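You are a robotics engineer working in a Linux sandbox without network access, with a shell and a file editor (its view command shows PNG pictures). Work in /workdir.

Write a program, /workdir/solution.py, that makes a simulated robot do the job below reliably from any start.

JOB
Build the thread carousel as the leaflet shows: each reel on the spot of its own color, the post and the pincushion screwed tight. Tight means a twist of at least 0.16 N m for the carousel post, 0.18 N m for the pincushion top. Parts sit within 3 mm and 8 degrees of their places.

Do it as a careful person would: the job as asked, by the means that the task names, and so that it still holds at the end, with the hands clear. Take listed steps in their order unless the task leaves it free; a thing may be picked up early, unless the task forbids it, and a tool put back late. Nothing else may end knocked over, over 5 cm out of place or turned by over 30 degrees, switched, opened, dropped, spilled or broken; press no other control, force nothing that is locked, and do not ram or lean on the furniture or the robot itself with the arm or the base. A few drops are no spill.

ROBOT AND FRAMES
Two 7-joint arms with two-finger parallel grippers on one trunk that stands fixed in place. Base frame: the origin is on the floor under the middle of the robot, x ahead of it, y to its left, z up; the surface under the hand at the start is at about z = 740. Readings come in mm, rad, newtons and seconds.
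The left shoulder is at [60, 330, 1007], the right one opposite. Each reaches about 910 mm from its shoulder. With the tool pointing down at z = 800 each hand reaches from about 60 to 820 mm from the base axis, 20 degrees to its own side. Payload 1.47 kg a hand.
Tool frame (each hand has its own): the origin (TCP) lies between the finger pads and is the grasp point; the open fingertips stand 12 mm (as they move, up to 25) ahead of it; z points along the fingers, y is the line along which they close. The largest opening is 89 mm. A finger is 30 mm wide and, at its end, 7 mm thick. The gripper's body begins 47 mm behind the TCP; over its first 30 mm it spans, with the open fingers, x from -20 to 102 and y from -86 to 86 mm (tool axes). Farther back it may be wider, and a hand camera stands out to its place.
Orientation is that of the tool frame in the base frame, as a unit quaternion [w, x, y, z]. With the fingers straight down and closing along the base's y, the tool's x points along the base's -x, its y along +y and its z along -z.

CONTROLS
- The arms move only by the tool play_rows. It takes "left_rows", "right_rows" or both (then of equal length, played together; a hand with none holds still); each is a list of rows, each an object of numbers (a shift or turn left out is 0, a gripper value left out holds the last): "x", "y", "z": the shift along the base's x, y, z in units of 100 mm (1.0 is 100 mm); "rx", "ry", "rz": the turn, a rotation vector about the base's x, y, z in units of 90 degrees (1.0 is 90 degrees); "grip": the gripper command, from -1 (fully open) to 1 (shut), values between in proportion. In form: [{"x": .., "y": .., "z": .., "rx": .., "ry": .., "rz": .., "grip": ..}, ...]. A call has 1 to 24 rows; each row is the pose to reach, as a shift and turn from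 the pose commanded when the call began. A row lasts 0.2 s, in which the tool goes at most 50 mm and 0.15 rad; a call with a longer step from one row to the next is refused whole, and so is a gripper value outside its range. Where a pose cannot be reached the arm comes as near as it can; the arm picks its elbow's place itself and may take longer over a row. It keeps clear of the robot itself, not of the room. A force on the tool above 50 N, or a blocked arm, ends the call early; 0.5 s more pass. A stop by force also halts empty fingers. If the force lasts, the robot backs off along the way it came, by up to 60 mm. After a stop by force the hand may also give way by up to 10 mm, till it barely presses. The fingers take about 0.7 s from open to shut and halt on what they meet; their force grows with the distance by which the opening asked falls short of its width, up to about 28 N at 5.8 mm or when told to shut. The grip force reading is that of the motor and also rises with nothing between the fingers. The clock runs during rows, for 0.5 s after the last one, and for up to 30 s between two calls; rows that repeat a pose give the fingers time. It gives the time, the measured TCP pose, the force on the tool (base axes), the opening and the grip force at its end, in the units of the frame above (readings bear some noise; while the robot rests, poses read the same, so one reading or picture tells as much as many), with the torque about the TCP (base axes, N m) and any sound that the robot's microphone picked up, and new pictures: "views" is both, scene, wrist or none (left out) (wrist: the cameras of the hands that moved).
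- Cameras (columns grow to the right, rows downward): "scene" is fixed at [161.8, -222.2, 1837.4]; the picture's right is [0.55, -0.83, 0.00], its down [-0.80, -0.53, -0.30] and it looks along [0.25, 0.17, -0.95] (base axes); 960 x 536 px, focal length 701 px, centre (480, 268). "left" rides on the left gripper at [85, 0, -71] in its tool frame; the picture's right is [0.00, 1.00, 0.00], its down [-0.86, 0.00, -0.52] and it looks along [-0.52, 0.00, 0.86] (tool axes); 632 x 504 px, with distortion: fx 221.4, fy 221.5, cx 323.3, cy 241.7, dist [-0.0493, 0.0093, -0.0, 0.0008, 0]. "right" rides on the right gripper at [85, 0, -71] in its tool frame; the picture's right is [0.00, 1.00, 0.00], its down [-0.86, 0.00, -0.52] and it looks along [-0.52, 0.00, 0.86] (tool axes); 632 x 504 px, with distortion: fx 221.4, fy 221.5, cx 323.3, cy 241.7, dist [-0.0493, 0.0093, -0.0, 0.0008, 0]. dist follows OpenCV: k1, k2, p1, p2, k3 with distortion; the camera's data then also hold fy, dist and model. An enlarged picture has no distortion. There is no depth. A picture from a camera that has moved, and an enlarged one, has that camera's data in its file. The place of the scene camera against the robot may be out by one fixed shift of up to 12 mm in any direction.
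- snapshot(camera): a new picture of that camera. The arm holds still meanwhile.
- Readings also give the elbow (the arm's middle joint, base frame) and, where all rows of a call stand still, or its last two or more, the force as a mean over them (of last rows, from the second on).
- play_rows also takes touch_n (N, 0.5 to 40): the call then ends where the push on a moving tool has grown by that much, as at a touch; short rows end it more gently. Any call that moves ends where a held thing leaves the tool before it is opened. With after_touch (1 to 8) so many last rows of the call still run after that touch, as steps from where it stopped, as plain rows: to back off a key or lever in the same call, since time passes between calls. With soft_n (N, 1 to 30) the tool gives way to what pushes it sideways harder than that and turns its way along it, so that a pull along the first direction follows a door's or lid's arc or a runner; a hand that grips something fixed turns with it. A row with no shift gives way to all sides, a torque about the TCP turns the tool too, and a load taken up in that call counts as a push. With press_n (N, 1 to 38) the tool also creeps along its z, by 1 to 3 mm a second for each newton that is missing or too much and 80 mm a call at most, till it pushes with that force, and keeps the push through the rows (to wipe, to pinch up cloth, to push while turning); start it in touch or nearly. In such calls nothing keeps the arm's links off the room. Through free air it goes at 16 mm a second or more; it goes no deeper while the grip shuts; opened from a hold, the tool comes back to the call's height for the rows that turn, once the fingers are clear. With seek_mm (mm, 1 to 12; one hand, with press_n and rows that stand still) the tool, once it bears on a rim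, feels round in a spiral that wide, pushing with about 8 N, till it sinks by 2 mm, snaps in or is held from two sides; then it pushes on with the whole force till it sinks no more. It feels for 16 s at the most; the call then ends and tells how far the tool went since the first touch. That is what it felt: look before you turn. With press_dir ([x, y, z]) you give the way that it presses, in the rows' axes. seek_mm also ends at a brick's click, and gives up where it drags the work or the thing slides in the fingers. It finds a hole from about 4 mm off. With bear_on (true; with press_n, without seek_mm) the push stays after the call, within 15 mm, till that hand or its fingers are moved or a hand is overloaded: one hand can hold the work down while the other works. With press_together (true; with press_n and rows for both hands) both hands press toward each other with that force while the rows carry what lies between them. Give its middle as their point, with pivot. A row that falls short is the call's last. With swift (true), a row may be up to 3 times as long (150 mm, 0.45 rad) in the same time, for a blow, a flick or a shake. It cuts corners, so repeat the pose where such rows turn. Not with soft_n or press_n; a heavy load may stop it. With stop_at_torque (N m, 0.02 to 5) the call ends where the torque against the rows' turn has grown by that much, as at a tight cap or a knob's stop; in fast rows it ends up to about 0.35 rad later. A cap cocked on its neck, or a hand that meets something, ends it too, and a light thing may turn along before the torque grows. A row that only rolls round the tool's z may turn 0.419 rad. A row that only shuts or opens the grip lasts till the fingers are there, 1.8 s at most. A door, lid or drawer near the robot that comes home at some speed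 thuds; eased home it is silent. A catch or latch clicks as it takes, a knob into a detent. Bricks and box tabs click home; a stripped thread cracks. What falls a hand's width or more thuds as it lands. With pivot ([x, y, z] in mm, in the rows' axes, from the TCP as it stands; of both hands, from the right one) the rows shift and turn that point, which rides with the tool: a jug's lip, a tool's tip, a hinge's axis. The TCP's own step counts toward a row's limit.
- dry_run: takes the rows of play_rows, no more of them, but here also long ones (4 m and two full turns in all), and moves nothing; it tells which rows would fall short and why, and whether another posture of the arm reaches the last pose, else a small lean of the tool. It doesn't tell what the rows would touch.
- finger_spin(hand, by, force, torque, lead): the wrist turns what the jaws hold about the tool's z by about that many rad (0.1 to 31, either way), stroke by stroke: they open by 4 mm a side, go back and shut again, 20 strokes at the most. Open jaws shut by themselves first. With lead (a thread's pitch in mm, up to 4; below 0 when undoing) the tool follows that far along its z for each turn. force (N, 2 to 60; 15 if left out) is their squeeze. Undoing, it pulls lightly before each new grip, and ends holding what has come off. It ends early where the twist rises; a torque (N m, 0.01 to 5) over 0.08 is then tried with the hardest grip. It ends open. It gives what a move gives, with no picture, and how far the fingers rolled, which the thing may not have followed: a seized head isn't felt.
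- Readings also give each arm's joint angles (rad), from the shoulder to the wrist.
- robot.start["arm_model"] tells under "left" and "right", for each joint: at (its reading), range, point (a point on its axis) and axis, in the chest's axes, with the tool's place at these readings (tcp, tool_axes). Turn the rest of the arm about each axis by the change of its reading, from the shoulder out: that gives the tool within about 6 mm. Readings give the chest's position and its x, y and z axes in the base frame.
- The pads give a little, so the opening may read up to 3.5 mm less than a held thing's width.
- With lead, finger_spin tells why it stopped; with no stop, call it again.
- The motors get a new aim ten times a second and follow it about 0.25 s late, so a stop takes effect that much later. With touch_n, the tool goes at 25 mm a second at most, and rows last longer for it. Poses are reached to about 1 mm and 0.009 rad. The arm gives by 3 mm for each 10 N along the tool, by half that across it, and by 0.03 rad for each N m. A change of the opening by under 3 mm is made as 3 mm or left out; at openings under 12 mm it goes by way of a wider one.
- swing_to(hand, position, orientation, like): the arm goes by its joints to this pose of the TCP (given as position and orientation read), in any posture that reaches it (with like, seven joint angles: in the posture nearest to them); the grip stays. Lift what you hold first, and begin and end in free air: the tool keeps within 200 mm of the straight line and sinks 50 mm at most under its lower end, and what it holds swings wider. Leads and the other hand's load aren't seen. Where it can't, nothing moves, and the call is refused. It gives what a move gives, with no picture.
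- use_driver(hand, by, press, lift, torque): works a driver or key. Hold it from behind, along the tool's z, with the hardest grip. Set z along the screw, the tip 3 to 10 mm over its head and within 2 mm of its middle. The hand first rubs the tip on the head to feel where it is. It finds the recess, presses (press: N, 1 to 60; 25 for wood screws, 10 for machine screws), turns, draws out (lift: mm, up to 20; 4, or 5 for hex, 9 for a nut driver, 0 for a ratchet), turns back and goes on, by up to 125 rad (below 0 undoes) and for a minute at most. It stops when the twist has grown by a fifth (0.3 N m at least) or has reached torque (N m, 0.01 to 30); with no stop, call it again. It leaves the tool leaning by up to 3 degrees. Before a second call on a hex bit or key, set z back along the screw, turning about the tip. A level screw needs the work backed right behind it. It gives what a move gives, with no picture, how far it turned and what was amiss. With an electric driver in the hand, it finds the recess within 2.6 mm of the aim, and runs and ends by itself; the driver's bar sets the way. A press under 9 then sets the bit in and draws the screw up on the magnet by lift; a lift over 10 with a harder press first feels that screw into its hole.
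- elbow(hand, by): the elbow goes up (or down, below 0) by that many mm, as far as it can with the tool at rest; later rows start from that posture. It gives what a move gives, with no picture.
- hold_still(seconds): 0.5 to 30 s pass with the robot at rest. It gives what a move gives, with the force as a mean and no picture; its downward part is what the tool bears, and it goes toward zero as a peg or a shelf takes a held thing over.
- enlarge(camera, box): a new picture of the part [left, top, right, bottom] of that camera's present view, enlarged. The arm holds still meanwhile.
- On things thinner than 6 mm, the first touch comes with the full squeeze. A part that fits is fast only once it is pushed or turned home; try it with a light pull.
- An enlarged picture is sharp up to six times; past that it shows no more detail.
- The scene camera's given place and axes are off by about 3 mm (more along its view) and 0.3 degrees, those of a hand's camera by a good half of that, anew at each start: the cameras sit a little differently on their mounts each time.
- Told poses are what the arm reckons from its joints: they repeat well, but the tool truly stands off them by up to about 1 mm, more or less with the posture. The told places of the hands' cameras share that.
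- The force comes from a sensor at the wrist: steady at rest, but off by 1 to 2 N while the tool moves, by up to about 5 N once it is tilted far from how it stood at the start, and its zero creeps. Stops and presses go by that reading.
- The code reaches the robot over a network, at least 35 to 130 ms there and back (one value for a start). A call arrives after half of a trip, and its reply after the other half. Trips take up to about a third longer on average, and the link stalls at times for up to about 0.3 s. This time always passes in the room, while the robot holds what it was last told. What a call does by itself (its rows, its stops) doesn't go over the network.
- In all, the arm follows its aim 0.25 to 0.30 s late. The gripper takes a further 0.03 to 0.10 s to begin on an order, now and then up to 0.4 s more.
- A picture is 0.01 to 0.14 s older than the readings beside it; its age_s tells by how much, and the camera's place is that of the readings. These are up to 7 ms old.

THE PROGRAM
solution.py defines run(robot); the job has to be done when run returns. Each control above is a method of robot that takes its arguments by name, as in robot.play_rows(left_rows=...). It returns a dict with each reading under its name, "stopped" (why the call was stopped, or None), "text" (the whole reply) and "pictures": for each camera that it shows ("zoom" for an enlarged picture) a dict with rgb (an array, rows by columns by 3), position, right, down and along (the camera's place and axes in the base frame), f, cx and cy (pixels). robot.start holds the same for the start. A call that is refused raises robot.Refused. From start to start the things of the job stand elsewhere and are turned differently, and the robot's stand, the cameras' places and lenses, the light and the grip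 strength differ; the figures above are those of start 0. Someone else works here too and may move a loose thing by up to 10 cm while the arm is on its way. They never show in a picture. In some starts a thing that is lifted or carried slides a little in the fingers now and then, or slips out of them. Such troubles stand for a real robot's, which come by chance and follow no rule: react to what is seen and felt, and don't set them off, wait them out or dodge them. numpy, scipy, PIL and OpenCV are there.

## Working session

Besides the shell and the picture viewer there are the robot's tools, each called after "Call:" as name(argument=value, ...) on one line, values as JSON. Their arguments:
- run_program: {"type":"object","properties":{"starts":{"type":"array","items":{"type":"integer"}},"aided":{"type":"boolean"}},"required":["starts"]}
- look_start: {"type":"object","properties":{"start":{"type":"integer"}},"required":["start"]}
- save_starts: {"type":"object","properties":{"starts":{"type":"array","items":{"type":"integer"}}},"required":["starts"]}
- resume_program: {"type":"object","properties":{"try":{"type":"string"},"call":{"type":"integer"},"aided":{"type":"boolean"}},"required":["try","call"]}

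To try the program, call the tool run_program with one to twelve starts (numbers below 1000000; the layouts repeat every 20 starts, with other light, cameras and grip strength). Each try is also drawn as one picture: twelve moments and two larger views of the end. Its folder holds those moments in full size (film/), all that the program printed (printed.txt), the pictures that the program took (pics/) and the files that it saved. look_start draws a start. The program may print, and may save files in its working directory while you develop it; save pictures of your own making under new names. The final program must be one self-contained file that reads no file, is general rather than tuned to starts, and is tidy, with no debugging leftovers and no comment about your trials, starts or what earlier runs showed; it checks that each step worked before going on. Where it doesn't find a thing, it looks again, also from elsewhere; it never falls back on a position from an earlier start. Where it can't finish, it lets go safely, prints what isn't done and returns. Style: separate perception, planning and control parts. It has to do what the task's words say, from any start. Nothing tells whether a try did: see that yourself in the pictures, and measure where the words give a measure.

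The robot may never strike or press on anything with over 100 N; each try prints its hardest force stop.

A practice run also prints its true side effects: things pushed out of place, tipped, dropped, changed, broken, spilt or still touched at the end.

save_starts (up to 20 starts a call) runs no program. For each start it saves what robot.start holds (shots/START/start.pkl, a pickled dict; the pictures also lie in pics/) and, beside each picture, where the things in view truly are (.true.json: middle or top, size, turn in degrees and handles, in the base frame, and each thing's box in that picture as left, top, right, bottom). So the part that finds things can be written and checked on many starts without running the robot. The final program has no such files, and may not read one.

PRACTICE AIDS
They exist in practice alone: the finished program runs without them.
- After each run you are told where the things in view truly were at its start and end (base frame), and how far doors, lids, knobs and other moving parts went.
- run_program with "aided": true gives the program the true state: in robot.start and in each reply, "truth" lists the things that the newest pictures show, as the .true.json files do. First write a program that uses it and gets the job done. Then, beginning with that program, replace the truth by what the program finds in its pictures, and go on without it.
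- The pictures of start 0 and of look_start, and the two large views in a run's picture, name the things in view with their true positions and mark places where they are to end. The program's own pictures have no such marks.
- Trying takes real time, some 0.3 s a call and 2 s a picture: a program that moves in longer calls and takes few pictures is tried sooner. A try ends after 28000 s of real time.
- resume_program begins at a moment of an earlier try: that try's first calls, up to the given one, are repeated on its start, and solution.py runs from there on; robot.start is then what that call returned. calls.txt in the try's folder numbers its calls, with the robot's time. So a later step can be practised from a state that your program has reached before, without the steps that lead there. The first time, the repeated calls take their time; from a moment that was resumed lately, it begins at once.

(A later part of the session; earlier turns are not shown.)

```bash
cd /workdir && ls && ls src dev && cat src/00_head.py src/10_geometry.py src/15_shapes.py
```

```text
dev
pics
runs
shots
solution.py
src
start0
tmp
dev:
geo.py
lib.py
m_base.py
m_col.py
m_parts.py
measure.py
mont.py
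p1.py
p2.py
p3.py
p4.py
p5.py
probe_lib.py
t_col.py

src:
00_head.py
10_geometry.py
15_shapes.py
20_parts.py
30_vision.py
import math
from dataclasses import dataclass
from functools import cached_property

import cv2
import numpy as np
from scipy.optimize import least_squares, linear_sum_assignment
from scipy.spatial.transform import Rotation


# =============================================================================
# Geometry. Poses are 4 x 4 matrices; lengths are in mm, angles in rad.
# =============================================================================

X, Y, Z = np.eye(3)
DEG = math.pi / 180


def unit(v):
    return v / np.maximum(np.linalg.norm(v, axis=-1, keepdims=True), 1e-12)


def wrap(angle):
    return (angle + math.pi) % math.tau - math.pi


def heading(angle):
    return np.array([math.cos(angle), math.sin(angle), 0.0])


def azimuth(v):
    return math.atan2(v[1], v[0])


def rotation(vector):
    return cv2.Rodrigues(np.asarray(vector, float))[0]


def rotation_vector(matrix):
    return Rotation.from_matrix(matrix).as_rotvec()


def turn_between(a, b):
    """The smallest rotation vector that takes the direction a to the direction b."""
    axis = np.cross(a, b)
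    return unit(axis) * math.atan2(np.linalg.norm(axis), np.dot(a, b))


def make_pose(position=(0, 0, 0), axes=np.eye(3)):
    pose = np.eye(4)
    pose[:3, :3], pose[:3, 3] = axes, position
    return pose


def upright(position, yaw=0.0):
    return make_pose(position, rotation(yaw * Z))


def inverse(pose):
    return make_pose(-pose[:3, :3].T @ pose[:3, 3], pose[:3, :3].T)


def transform(pose, points):
    return np.asarray(points, float) @ pose[:3, :3].T + pose[:3, 3]


def shifted(pose, shift):
    return make_pose(pose[:3, 3] + shift, pose[:3, :3])


def turned(pose, vector, centre):
    """The pose after a turn by a rotation vector about a point."""
    turn = rotation(vector)
    return make_pose(centre + turn @ (pose[:3, 3] - centre), turn @ pose[:3, :3])


def lean(pose):
    """The angle between a pose's z axis and the vertical."""
    return math.acos(np.clip(pose[2, 2], -1, 1))


def flat_distance(a, b):
    return math.hypot(a[0] - b[0], a[1] - b[1])


class Lathe:
    """A body of revolution about a line parallel to z.

    Its profile runs from the bottom to the top. A row is (radius, height, material of the face
    that leads on to the next row). Rows listed in `smooth` show no crease, only an outline.
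    """

    def __init__(self, profile, smooth=(), at=(0.0, 0.0)):
        self.r, self.z = np.array([row[:2] for row in profile], float).T
        self.materials = [row[2] for row in profile[:-1]]
        self.at = np.array([at[0], at[1], 0.0])
        self.smooth = smooth
        steps = np.column_stack([np.diff(self.r), np.diff(self.z)])
        self.lengths = np.linalg.norm(steps, axis=1)
        self.normals = unit(steps[:, ::-1] * [1, -1])
        self.levels = np.linspace(self.z.min(), self.z.max(), 400)
        self.radii = np.zeros_like(self.levels)
        for i in np.flatnonzero(steps[:, 1] > 0):
            between = np.interp(self.levels, self.z[i:i + 2], self.r[i:i + 2], left=0, right=0)
            self.radii = np.maximum(self.radii, between)

    @staticmethod
    def _around(radius, spacing):
        count = max(6, int(math.tau * radius / spacing))
        angles = (np.arange(count) + 0.37) * math.tau / count
        return np.column_stack([np.cos(angles), np.sin(angles), np.zeros(count)])

    def _along(self, face, spacing):
        count = max(1, round(self.lengths[face] / spacing))
        share = (np.arange(count) + 0.5) / count
        return (np.interp(share, (0, 1), values[face:face + 2]) for values in (self.r, self.z))

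    def _normal(self, face, outward):
        radial, axial = self.normals[np.clip(face, 0, len(self.normals) - 1)]
        return radial * outward + axial * Z

    def faces(self, spacing):
        """Yields (material, points, normals, area of each point) for rings that cover the surface."""
        for face, material in enumerate(self.materials):
            radii, heights = self._along(face, spacing)
            for radius, height in zip(radii, heights):
                outward = self._around(radius, spacing)
                area = math.tau * radius * self.lengths[face] / (len(radii) * len(outward))
                yield material, self.at + radius * outward + height * Z, self._normal(face, outward), area

    def edges(self, eye, spacing):
        """Yields (points, tangents) along the creases and outlines that face the eye."""
        for i in np.flatnonzero(self.r > 0):
            outward = self._around(self.r[i], spacing)
            ring = self.at + self.r[i] * outward + self.z[i] * Z
            below, above = ((self._normal(face, outward) * (eye - ring)).sum(1) > 0 for face in (i - 1, i))
            seen = below != above if i in self.smooth else below | above
            yield ring[seen], np.cross(Z, outward[seen])
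        offset = eye - self.at
        for face in np.flatnonzero((self.normals[:, 0] > 0.05) & (self.lengths > 0.8 * spacing)):
            radial, axial = self.normals[face]
            cosine = (self.r[face] - axial / radial * (offset[2] - self.z[face])) / (math.hypot(*offset[:2]) + 1e-6)
            if abs(cosine) < 1:
                radii, heights = self._along(face, spacing)
                for side in (-1, 1):
                    outward = heading(azimuth(offset) + side * math.acos(cosine))
                    line = self.at + np.outer(radii, outward) + np.outer(heights, Z)
                    yield line, np.tile(radial * Z - axial * outward, (len(line), 1))

    def hides(self, points, eye, slack=0.25):
        """Which of the points lie behind this body, as seen from the eye."""
        hidden = np.zeros(len(points), bool)
        if self.levels[-1] - self.levels[0] <= 2 * slack:
            return hidden
        rays, start = unit(eye - points), points - self.at
        flat = np.maximum((rays[:, :2] ** 2).sum(1), 1e-9)
        nearest = -(start[:, :2] * rays[:, :2]).sum(1) / flat
        miss = ((start[:, :2] + nearest[:, None] * rays[:, :2]) ** 2).sum(1)
        half = np.sqrt(np.maximum(self.r.max() ** 2 - miss, 0) / flat)
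        rise = np.where(np.abs(rays[:, 2]) < 1e-6, 1e-6, rays[:, 2])
        low, high = np.sort([(self.levels[0] + slack - start[:, 2]) / rise,
                             (self.levels[-1] - slack - start[:, 2]) / rise], axis=0)
        enter = np.maximum(np.maximum(nearest - half, low), 0)
        leave = np.minimum(nearest + half, high)
        crossing = np.flatnonzero(leave > enter)
        if len(crossing):
            depth = np.linspace(enter[crossing], leave[crossing], 24).T
            path = start[crossing, None] + depth[..., None] * rays[crossing, None]
            radius = np.minimum(np.interp(path[..., 2] - slack, self.levels, self.radii),
                                np.interp(path[..., 2] + slack, self.levels, self.radii))
            hidden[crossing] = (np.hypot(path[..., 0], path[..., 1]) < radius - slack).any(1)
        return hidden


def box_distances(points, boxes):
    """Distance of each point from each axis-aligned box, given as (low corner, high corner)."""
    outside = np.maximum(boxes[:, 0] - points[:, None], points[:, None] - boxes[:, 1])
    return np.linalg.norm(np.maximum(outside, 0), axis=2) + np.minimum(outside.max(2), 0)


def boxes_hide(points, eye, boxes):
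    """Which of the points lie behind any of the boxes, as seen from the eye."""
    rays = points - eye
    rays = np.where(np.abs(rays) < 1e-9, 1e-9, rays)[:, None]
    low, high = (boxes[:, 0] - eye) / rays, (boxes[:, 1] - eye) / rays
    enter, leave = np.minimum(low, high).max(2), np.maximum(low, high).min(2)
    return ((enter < leave) & (enter < 1) & (leave > 0)).any(1)
```

```bash
cd /workdir && cat src/20_parts.py src/30_vision.py
```

```text
# =============================================================================
# The kit, the leaflet's plan, and the hand
# =============================================================================

class Kind:
    """A sort of part. Its origin is the middle of its foot, its z axis points up when it is mounted.

    mark     materials by which it is first noticed, with the radius and height of their patch
    grip     (width between the pads, height of the fingertips) when it is taken from above
    waist    (width, height) at which it is taken when it lies on its side
    leans    angles of its axis from the vertical at which it can rest, other than upright
    repeats  how often its looks repeat in one turn about its axis; 0 if it is round
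    """

    def __init__(self, name, solids, mark, grip=None, waist=None, leans=(), repeats=0):
        self.name, self.solids, self.grip, self.waist, self.repeats = name, solids, grip, waist, repeats
        self.mark_materials, self.mark_radius, self.mark_height = mark
        self.leans = [angle * DEG for angle in leans]
        self.radius = solids[0].r.max()
        self.height = max(solid.z.max() for solid in solids)
        self.size = math.hypot(self.radius, self.height / 2)
        self.middle = self.height / 2 * Z
        rings = [ring for solid in solids for ring in solid.faces(self.size / 6) if ring[0]]
        counts = [len(ring[1]) for ring in rings]
        self.skin_materials = np.repeat([ring[0] for ring in rings], counts)
        self.skin_points = np.vstack([ring[1] for ring in rings])
        self.skin_normals = np.vstack([ring[2] for ring in rings])
        self.skin_areas = np.repeat([ring[3] for ring in rings], counts)
        self.hull = np.vstack([ring[1] for solid in solids for ring in solid.faces(6)])

    def hides(self, points, eye):
        return np.any([solid.hides(points, eye) for solid in self.solids], axis=0)

    def resting(self, place, tip=0.0, yaw=0.0):
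        """The pose with the middle over the place, resting at its height, the axis tipped toward the yaw."""
        axes = rotation(yaw * Z) @ rotation(tip * Y)
        lowest = min((solid.z * math.cos(tip) - (solid.r + np.linalg.norm(solid.at)) * math.sin(tip)).min()
                     for solid in self.solids)
        return make_pose(place - (axes @ self.middle) * [1, 1, 0] - lowest * Z, axes)


def spool(bore, rim, core, flange, height, material, winding):
    return Lathe([(0, 0, "bore"), (bore, 0, material), (rim, 0, material), (rim, flange, material),
                  (core, flange, winding), (core, height - flange, material), (rim, height - flange, material),
                  (rim, height, material), (bore, height, "bore"), (0, height)],
                 smooth=(3, 4, 5, 6) if winding == material else (3, 5))


def peg(radius, foot, shoulder, tip, top, material, at=(0, 0)):
    return Lathe([(radius, foot, material), (radius, shoulder, material), (tip, top, material), (0, top)], (1,), at)


COLOURS = ("teal", "blue", "purple", "pink", "red", "orange", "yellow", "green")
BASE_TOP, STUD_TOP, BASE_PEG_TOP, SPOT_RADIUS = 24.0, 38.0, 60.0, 21.4
TIER_TOP, TIER_PEG_TOP, POST_SHOULDER = 7.0, 21.0, 86.0
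SPOTS = [74.0 * heading(k * math.tau / 8) + BASE_TOP * Z for k in range(8)]
TIER_PEGS = [45.0 * heading(k * math.tau / 6) + TIER_TOP * Z for k in range(6)]

BASE = Kind("base",
            [Lathe([(0, 0, None), (100.5, 0, "wood"), (102.5, 2, "wood"), (102.5, 22, "wood"),
                    (100.7, BASE_TOP, "wood"), (51, BASE_TOP, "wood"), (0, BASE_TOP)], smooth=(1, 2, 3, 4, 5)),
             peg(3.75, BASE_TOP, 37, 3, STUD_TOP, None)]
            + [peg(3, BASE_TOP, 57, 1.5, BASE_PEG_TOP, None, spot) for spot in SPOTS]
            + [Lathe([(SPOT_RADIUS, BASE_TOP, None), (0, BASE_TOP)], at=spot) for spot in SPOTS],
            mark=(("wood",) + COLOURS, 95, BASE_TOP), repeats=8)
POST = Kind("post",
            [Lathe([(0, 0, "bore"), (4.5, 0, "wood"), (18.3, 0, "wood"), (19, 0.8, "wood"), (19, 15.8, "wood"),
                    (18.2, 16.5, "wood"), (15, 16.5, "wood"), (15, 22.3, "wood"), (11.2, 29, "wood"),
                    (13.5, 52, "wood"), (11.1, 73.4, "wood"), (14.9, 79.7, "wood"), (14.9, 85.7, "wood"),
                    (4, 85.7, None), (4, 159, None), (3, 160, None), (0, 160)], smooth=(2, 5, 6, 7, 8, 9, 14))],
            mark=(("wood",), 11, 25), grip=(8, 118), waist=(27, 51), leans=(93.4,))
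REEL = Kind("reel", [spool(3.55, 16, 15, 4, 46, "beech", "thread")],
            mark=(("beech",) + COLOURS, 13, 40), grip=(32, 22), waist=(32, 33), leans=(90,))
TIER = Kind("upper tier",
            [Lathe([(0, 0, "bore"), (4.5, 0, "wood"), (60, 0, "wood"), (60, 6.2, "wood"), (59.2, TIER_TOP, "wood"),
                    (15, TIER_TOP, "wood"), (15, 21.3, "wood"), (14.3, 22, "wood"), (4.9, 22, "bore"), (0, 22)],
                   smooth=(4, 7))]
            + [peg(2.4, TIER_TOP, 18.5, 1.1, TIER_PEG_TOP, None, place) for place in TIER_PEGS],
            mark=(("wood",), 55, TIER_TOP), grip=(30, 9.5), repeats=6)
BLACK_BOBBIN, WHITE_BOBBIN = (Kind(f"{shade} bobbin", [spool(2.95, 10.5, 9.5, 1, 12, shade, shade)],
                                   mark=((shade,), 9, 12), grip=(21, 2), waist=(21, 6), leans=(90,))
                              for shade in ("black", "white"))
THIMBLE = Kind("thimble",
               [Lathe([(0, 0, None), (9.7, 0, "brass"), (9.7, 2, "brass"), (9, 3.3, "brass"), (8, 19, "brass"),
                       (5, 22, "brass"), (0, 22)], smooth=(2, 3, 5))],
               mark=(("brass",), 7, 14), grip=(18, 5), waist=(18, 11), leans=(95.5,))
RIBBON = Kind("ribbon roll", [spool(4.55, 26, 25, 1.5, 20, "white", "ribbon")],
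              mark=(("white", "ribbon"), 22, 20), grip=(52, 9), waist=(52, 10), leans=(90,))
TAPE = Kind("tape measure",
            [Lathe([(0, 0, "bore"), (4.55, 0, "yellow"), (23.3, 0, "yellow"), (24, 0.8, "yellow"), (24, 19.2, "yellow"),
                    (23.3, 20, "yellow"), (4.9, 20, "bore"), (0, 20)], smooth=(2, 4))],
            mark=(("yellow",), 21, 20), grip=(48, 5), waist=(48, 10), leans=(90,))
PINCUSHION = Kind("pincushion",
                  [Lathe([(0, 0, "wood"), (15.6, 0, "wood"), (15.6, 16, "red"), (25.1, 23.1, "red"), (26.8, 33.9, "red"),
                          (21, 45.3, "red"), (10.3, 49, None), (0, 49)], smooth=(2, 3, 4, 5, 6))],
                  mark=(("red",), 22, 36), grip=(53.6, 22), waist=(53.6, 32), leans=(68,))
KIT = {BASE: 1, TIER: 1, POST: 1, PINCUSHION: 1, TAPE: 1, RIBBON: 1, REEL: 8, THIMBLE: 2, BLACK_BOBBIN: 2,
       WHITE_BOBBIN: 2}


class Thing:
    """One part and where it is: in the room, or on the part that carries it."""

    def __init__(self, kind, pose, colour=None, carrier=None):
        self.kind, self.local, self.colour, self.carrier = kind, pose, colour, carrier

    def __str__(self):
        return f"{self.colour} {self.kind.name}" if self.colour else self.kind.name

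    @property
    def pose(self):
        return self.carrier.pose @ self.local if self.carrier else self.local

    @pose.setter
    def pose(self, pose):
        self.local = inverse(self.carrier.pose) @ pose if self.carrier else pose

    @property
    def middle(self):
        return transform(self.pose, self.kind.middle)

    @property
    def standing(self):
        return lean(self.pose) < 25 * DEG

    def hull(self):
        return transform(self.pose, self.kind.hull)

    def hides(self, points, eye):
        into = inverse(self.pose)
        return self.kind.hides(transform(into, points), transform(into, eye))


FULL_GAP = 88.8
TOOL_DOWN = np.diag([-1.0, 1.0, -1.0])
HAND_BODY = [((-27, -53, -100), (27, 53, -46)), ((-38, -50, -185), (38, 50, -100)),
             ((-61, -18, -122), (-30, 18, -80)), ((-55, -55, -300), (55, 55, -185))]
HAND_CAMERA = [((74, -24, -103), (113, 24, -60)), ((35, -10, -130), (85, 10, -86))]


def fingertip(gap):
    """How far the fingertips stand ahead of the TCP: they swing on 55 mm links."""
    return math.sqrt(55 ** 2 - (gap / 2 - 8.9) ** 2) - 30


def hand_boxes(gap, camera=True):
    """The hand as boxes in the tool frame."""
    tip, boxes = fingertip(gap), []
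    for half_width, inner, outer, front, back in ((15, 0, 7, 0, 45), (9, 7, 14, 11, 45), (15, 0, 23, 38, 62),
                                                  (7, 0, 36, 52, 72), (7, 0, 50, 66, 100)):
        boxes += [((-half_width, gap / 2 + inner, tip - back), (half_width, gap / 2 + outer, tip - front)),
                  ((-half_width, -gap / 2 - outer, tip - back), (half_width, -gap / 2 - inner, tip - front))]
    return np.array(boxes + HAND_BODY + (HAND_CAMERA if camera else []), float)


# =============================================================================
# Perception: pictures, and the fitting of known shapes to them
# =============================================================================

# Colours relative to the table's: (red less green, green less blue, each over the sum of the three;
# their spreads; least and greatest brightness).
MATERIALS = {
    "wood": (0.21, 0.05, 0.06, 0.05, 0.25, 1.0),
    "beech": (0.09, 0.13, 0.04, 0.05, 0.45, 1.5),
    "brass": (0.02, 0.10, 0.03, 0.04, 0.45, 1.3),
    "black": (0.0, -0.02, 0.06, 0.06, 0.0, 0.45),
    "white": (0.0, -0.01, 0.03, 0.03, 1.1, 3.0),
    "ribbon": (0.19, -0.10, 0.07, 0.05, 0.35, 1.3),
    "bore": (0.05, 0.05, 0.3, 0.3, 0.0, 0.7),
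    "teal": (-0.25, -0.03, 0.08, 0.06, 0.15, 0.9),
    "blue": (-0.13, -0.27, 0.07, 0.08, 0.15, 0.9),
    "purple": (0.10, -0.27, 0.07, 0.08, 0.15, 0.9),
    "pink": (0.16, -0.09, 0.05, 0.05, 0.5, 1.6),
    "red": (0.42, -0.02, 0.12, 0.05, 0.2, 1.0),
    "orange": (0.26, 0.15, 0.07, 0.06, 0.4, 1.3),
    "yellow": (0.09, 0.33, 0.05, 0.09, 0.4, 1.4),
    "green": (-0.17, 0.14, 0.07, 0.07, 0.15, 0.9),
}


def colour_features(colours):
    total = colours.sum(-1)
    return ((colours[..., 0] - colours[..., 1]) / (total + 0.05),
            (colours[..., 1] - colours[..., 2]) / (total + 0.05), total / 3)


def colour_misfit(features, material):
    """Squared distance, in spreads, of colours from a material."""
    if material == "thread":
        return np.min([colour_misfit(features, colour) for colour in COLOURS], axis=0)
    redness, yellowness, brightness = features
    red, yellow, red_spread, yellow_spread, least, greatest = MATERIALS[material]
    beyond = np.maximum(np.maximum(least - brightness, brightness - greatest), 0)
    return ((redness - red) / red_spread) ** 2 + ((yellowness - yellow) / yellow_spread) ** 2 + (beyond / 0.08) ** 2


def sample(image, pixels):
    """Bilinear samples of an image at an array of (column, row) pairs."""
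    grid = np.atleast_2d(pixels).astype(np.float32)
    grid = grid[None] if grid.ndim == 2 else grid
    found = cv2.remap(image, grid[..., 0], grid[..., 1], cv2.INTER_LINEAR, borderMode=cv2.BORDER_REPLICATE)
    return found.reshape(pixels.shape[:-1] + image.shape[2:])


class Camera:
    """What has been learnt of a hand's camera: how it truly sits, and how it renders the table's colour."""

    def __init__(self):
        self.correction = np.eye(4)
        self.table_colour = np.full(3, 150.0)


class View:
    """An enlarged picture from a hand's camera, which is free of distortion."""

    def __init__(self, picture, camera, tool, gap):
        self.camera, self.tool, self.gap = camera, tool, gap
        self.told = camera_pose(picture)
        self.rgb = np.asarray(picture["rgb"], np.uint8)
        self.focal = picture["f"]
        self.centre = np.array([picture["cx"], picture["cy"]]) - 0.5
        self._directions = {}

    @property
    def pose(self):
        return self.told @ self.camera.correction

    @property
    def eye(self):
        return self.pose[:3, 3]

    @cached_property
    def image(self):
        return cv2.GaussianBlur(self.rgb.astype(np.float32), (0, 0), 1.0) / self.camera.table_colour.astype(np.float32)

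    def project(self, points):
        local = transform(inverse(self.pose), points)
        return local[..., :2] / np.maximum(local[..., 2:], 1e-3) * self.focal + self.centre

    def rays(self, pixels):
        flat = (pixels - self.centre) / self.focal
        return unit(np.column_stack([flat, np.ones(len(flat))])) @ self.pose[:3, :3].T

    def scale(self, point):
        """Pixels to the mm at a point."""
        return self.focal / max(transform(inverse(self.pose), point)[2], 1.0)

    def frames(self, points):
        pixels = self.project(points)
        return ((pixels > 4) & (pixels < np.array(self.rgb.shape[1::-1]) - 5)).all(-1)

    def shows(self, points, others=()):
        """Which of the points lie in the picture, hidden neither by the hand nor by the other things."""
        into = inverse(self.tool)
        boxes = hand_boxes(self.gap, camera=False)
        boxes[:, 0, ::2] -= 1
        boxes[:, 1, ::2] += 1
        shown = self.frames(points) & ~boxes_hide(transform(into, points), transform(into, self.eye), boxes)
        for other in others:
            shown &= ~other.hides(points, self.eye)
        return shown

    def edge_directions(self, blur):
        """For each pixel the doubled angle of its gradient, as a vector whose length is 1 on a clear edge."""
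        blur = 2 ** (round(2 * math.log2(max(blur, 1.0))) / 2)
        if blur not in self._directions:
            soft = cv2.GaussianBlur(np.log(self.image + 0.2), (0, 0), blur)
            down, across = np.gradient(soft, axis=(0, 1))
            xx, yy, xy = (across * across).sum(2), (down * down).sum(2), (across * down).sum(2)
            self._directions[blur] = np.dstack([xx - yy, 2 * xy]) / (xx + yy + (0.05 / blur) ** 2)[..., None]
        return self._directions[blur]

    def nearest_edges(self, pixels, normals, reach):
        """How far along each normal the likeliest edge lies, in pixels, and its contrast."""
        steps = np.arange(-reach - 1, reach + 1.01, 0.5)
        colours = sample(self.image, pixels[:, None] + steps[:, None] * normals[:, None])
        slope = np.linalg.norm(colours[:, 2:] - colours[:, :-2], axis=2)
        before, here, after = slope[:, :-2], slope[:, 1:-1], slope[:, 2:]
        merit = np.where((here > before) & (here >= after), here * np.exp(-0.5 * (steps[2:-2] / (0.6 * reach)) ** 2), 0)
        best = np.arange(len(pixels)), merit.argmax(1)
        bend = np.minimum(before[best] - 2 * here[best] + after[best], -1e-9)
        offsets = steps[2:-2][best[1]] + np.clip(0.25 * (before[best] - after[best]) / bend, -0.25, 0.25)
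        return offsets, np.where(merit[best] > 0, here[best] / (colours[:, 2:-2][best].mean(1) + 0.2), 0)


def camera_pose(picture):
    left, _, right = np.linalg.svd(np.column_stack([picture["right"], picture["down"], picture["along"]]))
    return make_pose(picture["position"], left @ right)


def outline(view, kind, pose, others, spacing):
    """The points of a part's edges that a view shows, with their pixels and their normals in the picture."""
    eye = transform(inverse(pose), view.eye)
    pieces = [piece for solid in kind.solids for piece in solid.edges(eye, spacing)]
    points, tangents = (np.vstack(column) for column in zip(*pieces))
    shown = ~kind.hides(points, eye)
    points, tangents = transform(pose, points[shown]), tangents[shown] @ pose[:3, :3].T
    shown = view.shows(points, others)
    points, tangents = points[shown], tangents[shown]
    pixels = view.project(points)
    along = unit(view.project(points + 0.01 * tangents) - pixels)
    return points, pixels, along[:, ::-1] * [1, -1]


def skin(view, kind, pose, others=()):
    """The points of a part's surface that a view shows, with their materials and their areas in the picture."""
    eye = transform(inverse(pose), view.eye)
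    facing = (kind.skin_normals * unit(eye - kind.skin_points)).sum(1)
    points = transform(pose, kind.skin_points)
    shown = (facing > 0.15) & ~kind.hides(kind.skin_points, eye) & view.shows(points, others)
    return points[shown], kind.skin_materials[shown], (facing * kind.skin_areas)[shown]


def colour_match(view, points, materials, areas):
    """The share of a surface that has its proper colours. The points may come for several poses at once."""
    if not len(materials):
        return np.zeros(points.shape[:-2])
    colours = sample(view.image, view.project(points))
    match = np.zeros(points.shape[:-1])
    for material in set(materials):
        chosen = materials == material
        match[..., chosen] = 1 / (1 + (colour_misfit(colour_features(colours[..., chosen, :]), material) / 4) ** 2)
    return match @ areas / areas.sum()


def search(view, kind, poses, shifts, step, others=()):
    """The pose and shift, of those given, at which edges and colours agree best; and how well they do."""
    best, best_merit = poses[0], -math.inf
    for pose in poses:
        points, _, normals = outline(view, kind, pose, others, max(kind.size / 9, 2 * step))
        if len(points) < 12:
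            continue
        field_ = view.edge_directions(0.6 * step * view.scale(transform(pose, kind.middle)))
        doubled = np.column_stack([normals[:, 0] ** 2 - normals[:, 1] ** 2, 2 * normals[:, 0] * normals[:, 1]])
        merits = (sample(field_, view.project(points + shifts[:, None])) * doubled).sum(2).mean(1)
        leaders = np.argsort(-merits)[:40]
        points, materials, areas = skin(view, kind, pose, others)
        merits = merits[leaders] + 0.5 * colour_match(view, points + shifts[leaders, None], materials, areas)
        if merits.max() > best_merit:
            best, best_merit = shifted(pose, shifts[leaders[merits.argmax()]]), merits.max()
    return best, best_merit


def grid(reach, step, first=X, second=Y):
    ticks = np.arange(-round(reach / step), round(reach / step) + 1) * step
    return (ticks[:, None, None] * first + ticks[:, None] * second).reshape(-1, 3)


@dataclass
class Fit:
    """A part's pose as fitted to a view; the shares of its edges and of its colours that were found."""
    pose: np.ndarray
    edges: float = 0.0
    colours: float = 0.0

    @property
    def quality(self):
        return self.edges * math.sqrt(self.colours)


def refine(view, kind, pose, spreads, slack, others=(), axes=np.eye(3)):
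    """Moves a pose, which may be off by `slack`, onto the edges in a view.

    `spreads` tell how far it may shift along the given axes and turn about them.
    """
    scale = view.scale(transform(pose, kind.middle))
    spacing = max(kind.size / 22, 4 / scale)
    stiffness, moved = np.diag(1 / np.square(spreads)), np.zeros(6)
    for reach in np.geomspace(max(slack * scale, 3.0), 2.5, 5):
        points, pixels, normals = outline(view, kind, pose, others, spacing)
        if len(points) < 12:
            return Fit(pose)
        offsets, contrast = view.nearest_edges(pixels, normals, reach)
        middle = transform(pose, kind.middle)
        pulls = np.column_stack([((view.project(points + 0.01 * axis) - pixels) * normals).sum(1) * 100
                                 for axis in axes.T])
        jacobian = np.hstack([pulls, np.cross((points - middle) @ axes, pulls)])
        trust, change = 0.3 * np.clip(contrast / 0.08 - 0.15, 0, 1), np.zeros(6)
        for _ in range(6):
            weights = trust / (1 + ((offsets - jacobian @ change) / (0.35 * reach)) ** 2) ** 2
            change = np.linalg.solve(jacobian.T @ (jacobian * weights[:, None]) + stiffness,
                                     jacobian.T @ (weights * offsets) - stiffness @ moved)
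        moved += change
        pose = shifted(turned(pose, axes @ change[3:], middle), axes @ change[:3])
    _, pixels, normals = outline(view, kind, pose, others, spacing)
    if len(pixels) < 12:
        return Fit(pose)
    tolerance = max(0.9, 0.25 * scale)
    offsets, contrast = view.nearest_edges(pixels, normals, 3 * tolerance)
    found = (np.abs(offsets) < tolerance) * np.clip(contrast / 0.03 - 0.5, 0, 1)
    return Fit(pose, found.mean(), float(colour_match(view, *skin(view, kind, pose, others))))
```

```bash
cd /workdir && cat dev/lib.py dev/t_col.py dev/mont.py dev/probe_lib.py dev/p5.py
```

```text
import sys,pickle,glob,os,time,json
for f in sorted(glob.glob('/workdir/src/*.py')): exec(compile(open(f).read(),f,'exec'))
np.set_printoptions(precision=2,suppress=True,linewidth=180)
def load(path,cam=None):
    d=pickle.load(open(path+'.pkl','rb')); d['rgb']=cv2.imread(path+'.png')[...,::-1].copy()
    v=View(d,cam or Camera(),make_pose(d['tcp'],d['R']),d['gap']); v.name=path; v.d=d; return v
def truth(i):
    th={}
    for f in glob.glob(f'/workdir/shots/{i%20}/pics/*.true.json'):
        for t in json.load(open(f))['things']: th[(t['name'],tuple(t['centre']))]=t
    return list(th)
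def draw(view,things,others=()):
    im=view.rgb[...,::-1].copy()
    for kind,pose in things:
        sc=view.scale(transform(pose,kind.middle))
        for u in outline(view,kind,pose,others,max(6/sc,.5))[1]: cv2.circle(im,(int(round(u[0])),int(round(u[1]))),1,(255,255,0),-1)
    return im
def mont(ims,out,cols,w=None):
    ims=list(ims)
    if w: ims=[cv2.resize(i,(w,int(w*ims[0].shape[0]/ims[0].shape[1])),interpolation=cv2.INTER_AREA) for i in ims]
    while len(ims)%cols: ims.append(ims[0]*0)
    cv2.imwrite(out,np.vstack([np.hstack(ims[i:i+cols]) for i in range(0,len(ims),cols)]))
def tablecol(views):
    g=np.array([[x,y,740] for x in range(250,620,12) for y in range(-600,600,12)],float)
    return np.median(np.vstack([sample(v.rgb,v.project(g[v.frames(g)])) for v in views if v.frames(g).any()]),0)
def survey_views(run):
    out=[]
    for h in 'lr':
        cam=Camera(); vs=[load(f'{run}/s{h}{k}{ab}',cam) for k in range(3) for ab in 'ab']; cam.table_colour=tablecol(vs); out+=vs
    return out
exec(open('/workdir/dev/lib.py').read())
import collections
K={'quilting thread reel':[REEL],'upper tier':[TIER],'brass thimble':[THIMBLE],'wound bobbin':[BLACK_BOBBIN,WHITE_BOBBIN],'ribbon roll':[RIBBON]}
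st=collections.defaultdict(list); q=collections.defaultdict(list); t0=time.time(); n=0
for i in range(10):
    vs=survey_views(f'runs/007_start{i}')
    for name,c in truth(i):
        for v in vs:
            P=np.array([c[0],c[1],740.])
            k=K[name][0]
            if not v.shows(transform(k.resting(P),k.hull)).all(): continue
            res=[]
            for k in K[name]:
                poses=[k.resting(P,0,y) for y in (np.arange(0,60,6)*DEG if k.repeats else [0])]
                p,m=search(v,k,poses,grid(8,1),1); res.append((refine(v,k,p,[5,5,2,.003,.003,.1],1.5),k,m)); n+=1
            f,k,m=max(res,key=lambda r:r[0].quality)
            q[k.name].append((f.edges,f.colours,m,flat_distance(f.pose[:3,3],P),f.pose[2,3]-740))
            pts,mats,ar=skin(v,k,f.pose); col=sample(v.image,v.project(pts))
            for mm in set(mats):
                s=mats==mm
                if ar[s].sum()<(60 if mm!='bore' else 5): continue
                ft=np.array(colour_features(col[s])); 
                key=k.name+':'+mm
                med=np.median(ft,1)
                if mm=='thread': key='thread:'+min(COLOURS,key=lambda cc:colour_misfit(med,cc))
                st[key].append(med)
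print((time.time()-t0)/n)
for k in sorted(q): a=np.array(q[k]); print(k,len(a),'edges',np.percentile(a[:,0],[0,10,50]),'col',np.percentile(a[:,1],[0,10,50]),'merit',np.percentile(a[:,2],[0,10,50]),'err',np.percentile(a[:,3],[50,100]),'dz',np.percentile(a[:,4],[0,50,100]))
for k in sorted(st): a=np.array(st[k]); print(k,len(a),*[np.percentile(a[:,j],[2,50,98]) for j in range(3)])
import sys
from PIL import Image, ImageDraw
import os
out=sys.argv[1]; cols=int(sys.argv[2]); w=int(sys.argv[3]); fs=sys.argv[4:]
ims=[Image.open(f).convert('RGB') for f in fs]
h=max(int(i.height*w/i.width) for i in ims)
M=Image.new('RGB',(w*cols,h*((len(ims)+cols-1)//cols)))
for k,(f,i) in enumerate(zip(fs,ims)):
    i=i.resize((w,int(i.height*w/i.width)),Image.LANCZOS)
    ImageDraw.Draw(i).text((3,3),os.path.basename(f)[:-4],fill=(0,0,255))
    M.paste(i,((k%cols)*w,(k//cols)*h))
M.save(out)
import numpy as np, time, pickle, cv2
from scipy.spatial.transform import Rotation as Rot
from PIL import Image
DOWN=np.diag([-1.,1,-1])
def Rz(a): return Rot.from_euler('z',a,degrees=True).as_matrix()
def Ry(a): return Rot.from_euler('y',a,degrees=True).as_matrix()
def Rx(a): return Rot.from_euler('x',a,degrees=True).as_matrix()
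def q2R(q): return Rot.from_quat([q[1],q[2],q[3],q[0]]).as_matrix()
def R2q(R):
    q=Rot.from_matrix(R).as_quat(); return [float(q[3]),float(q[0]),float(q[1]),float(q[2])]
class Bot:
    def __init__(s,robot):
        s.r=robot; s.last=dict(robot.start); s.n=0
    def upd(s,r):
        s.last.update(r); return r
    def pose(s,h): return np.array(s.last[h+'_position']),q2R(s.last[h+'_orientation'])
    def rows(s,h,p,R,step=40,astep=0.14,grip=None):
        p0,R0=s.pose(h); d=np.array(p)-p0; rv=Rot.from_matrix(R@R0.T).as_rotvec()
        n=int(max(1,np.ceil(np.linalg.norm(d)/step),np.ceil(np.linalg.norm(rv)/astep)))
        out=[]
        for k in range(1,n+1):
            t=k/n; row=dict(zip(('x','y','z','rx','ry','rz'),map(float,[*(d*t/100),*(rv*t/(np.pi/2))])))
            if grip is not None: row['grip']=grip
            out.append(row)
        return out
    def move(s,h,p,R=None,step=40,astep=0.14,grip=None,hold=0,**kw):
        if R is None: R=s.pose(h)[1]
        while True:
            rows=s.rows(h,p,R,step,astep,grip)
            rows+= [rows[-1]]*hold
            r=s.upd(s.r.play_rows(**{h+'_rows':rows[:24]},**kw))
            if r['stopped']: print('STOP',r['stopped']); return r
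            if len(rows)-hold<=24: return r
    def grip(s,h,g,n=1):
        return s.upd(s.r.play_rows(**{h+'_rows':[{'grip':g}]*n}))
    def save(s,name,pic,h=None):
        d=dict(pic)
        if h: d['tcp'],d['R']=s.pose(h); d['gap']=s.last[h+'_finger_gap']; d['q']=s.last[h+'_joint angles']
        d['truth']=s.last.get('truth')
        Image.fromarray(d.pop('rgb')).save(name+'.png'); pickle.dump(d,open(name+'.pkl','wb'))
    def snap(s,h,name):
        r=s.upd(s.r.snapshot(camera=h)); s.save(name,r['pictures'][h],h if h!='scene' else None); return r['pictures'][h]
    def zoom_at(s,h,P,half,name):
        if h=='scene':
            c=s.r.start['pictures']['scene']
            v=np.array([c['right'],c['down'],c['along']])@(np.array(P)-c['position'])
            u=v[:2]/v[2]*c['f']+[c['cx'],c['cy']]; w=half/v[2]*c['f']; asp=536/960
        else:
            p,R=s.pose(h); loc=R.T@(np.array(P)-p)-[85,0,-71]
            v=np.array([[0,1,0],[-.855,0,-.519],[-.519,0,.855]])@loc
            x=v[:2]/v[2]; r2=x@x; x=x*(1-.0493*r2+.0093*r2*r2)
            u=x*221.4+[323.3,241.7]; w=half/v[2]*221.4; asp=504/632
        box=[float(u[0]-w),float(u[1]-w*asp),float(u[0]+w),float(u[1]+w*asp)]
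        r=s.upd(s.r.enlarge(camera=h,box=box)); s.save(name,r['pictures']['zoom'],h if h!='scene' else None)
        return r
    def aim(s,h,P,yaw,dist,pitch=0):
        R=Rz(yaw)@Ry(-pitch)@DOWN
        cam=np.array(P)-dist*(R@[-.519,0,.855])
        return cam-R@[85,0,-71],R
def run(robot):
    b=Bot(robot)
    def box(h,bx,name):
        r=b.upd(robot.enlarge(camera=h,box=bx)); b.save(name,r['pictures']['zoom'],h)
    b.move('right',[360,-480,1000],Rz(-90)@DOWN,step=48)
    for h,s in (('left',1),('right',-1)):
        for k,(x,y) in enumerate([(480,40),(480,260),(440,480)]):
            b.move(h,[x,s*y,1000],Rz(s*90)@DOWN,step=48)
            box(h,[60,40,360,279],f's{h[0]}{k}a'); box(h,[286,40,586,279],f's{h[0]}{k}b')
        if h=='left':
            b.move(h,[470,100,1020],Rz(10)@Ry(-20)@DOWN,step=48)
            box(h,[100,100,400,339],'leaf')
            b.move(h,[360,480,1000],Rz(90)@DOWN,step=48)
    print(' '*3000)
```

View /workdir/start0/pics/000_scene.png

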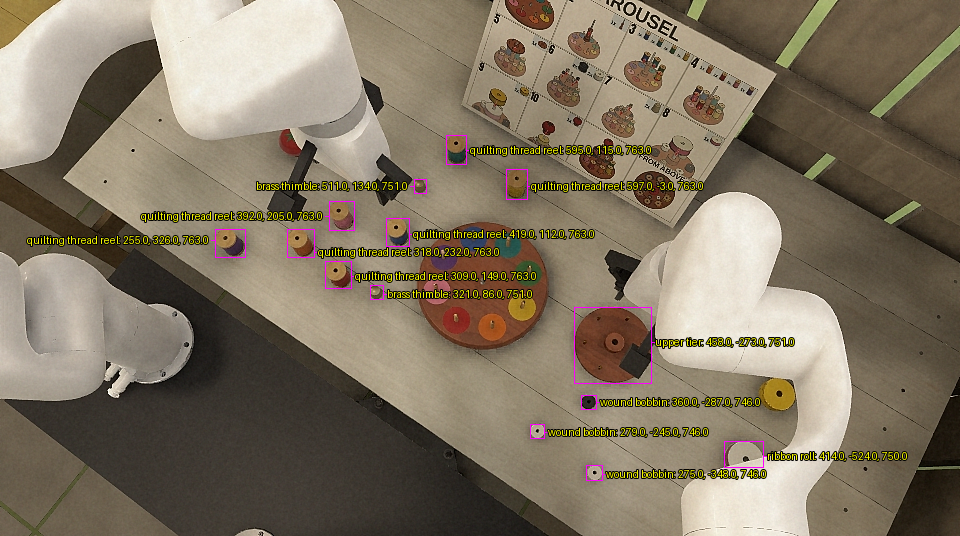

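```bash
cd /workdir && python dev/mont.py tmp/m.png 4 480 runs/007_start1/sl0a.png runs/007_start1/sl0b.png runs/007_start1/sl1a.png runs/007_start1/sl1b.png runs/007_start1/sl2a.png runs/007_start1/sl2b.png runs/007_start1/sr0a.png runs/007_start1/sr0b.png runs/007_start1/sr1a.png runs/007_start1/sr1b.png runs/007_start1/sr2a.png runs/007_start1/sr2b.png; ls runs runs/007_start1; cat shots/0/pics/000_scene.true.json | head -c 1500
```

```text
runs:
002_start9
003_start0
004_start0
005_start0
006_start0
007_start0
007_start1
007_start2
007_start3
007_start4
007_start5
007_start6
007_start7
007_start8
007_start9

runs/007_start1:
calls.txt
film
film.png
leaf.pkl
leaf.png
pics
printed.txt
sl0a.pkl
sl0a.png
sl0b.pkl
sl0b.png
sl1a.pkl
sl1a.png
sl1b.pkl
sl1b.png
sl2a.pkl
sl2a.png
sl2b.pkl
sl2b.png
solution.py
sr0a.pkl
sr0a.png
sr0b.pkl
sr0b.png
sr1a.pkl
sr1a.png
sr1b.pkl
sr1b.png
sr2a.pkl
sr2a.png
sr2b.pkl
sr2b.png
{"time_s": 0.0, "things": [{"name": "quilting thread reel", "centre": [309.0, 149.0, 763.0], "size": [32.0, 30.0, 46.0], "yaw": 75.0, "tilt": 0, "foot_top_z": [740.0, 786.0], "box": [325, 261, 351, 288]}, {"name": "quilting thread reel", "centre": [318.0, 232.0, 763.0], "size": [32.0, 30.0, 46.0], "yaw": -160.0, "tilt": 0, "foot_top_z": [740.0, 786.0], "box": [287, 229, 314, 257]}, {"name": "quilting thread reel", "centre": [597.0, -3.0, 763.0], "size": [32.0, 30.0, 46.0], "yaw": -96.0, "tilt": 0, "foot_top_z": [740.0, 786.0], "box": [506, 169, 527, 199]}, {"name": "quilting thread reel", "centre": [490.0, 245.0, 763.0], "size": [32.0, 30.0, 46.0], "yaw": -105.0, "tilt": 0, "foot_top_z": [740.0, 786.0]}, {"name": "quilting thread reel", "centre": [595.0, 115.0, 763.0], "size": [32.0, 30.0, 46.0], "yaw": 108.0, "tilt": 0, "foot_top_z": [740.0, 786.0], "box": [446,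 135, 466, 164]}, {"name": "quilting thread reel", "centre": [419.0, 112.0, 763.0], "size": [32.0, 30.0, 46.0], "yaw": 150.0, "tilt": 0, "foot_top_z": [740.0, 786.0], "box": [386, 218, 409, 246]}, {"name": "quilting thread reel", "centre": [255.0, 326.0, 763.0], "size": [32.0, 30.0, 46.0], "yaw": 91.0, "tilt": 0, "foot_top_z": [740.0, 786.0], "box": [215, 229, 245, 257]}, {"name": "quilting thread reel", "centre": [392.0, 205.0, 763.0], "size": [32.0, 30.0, 46.0], "yaw": -23.0, "tilt": 0, "foot_top_z": [740.0, 786.0], "box": [329, 201, 354, 230]}, {"name": "upper tier", "centre": [458.0, -273.0, 751.0], "size": [120.0
```

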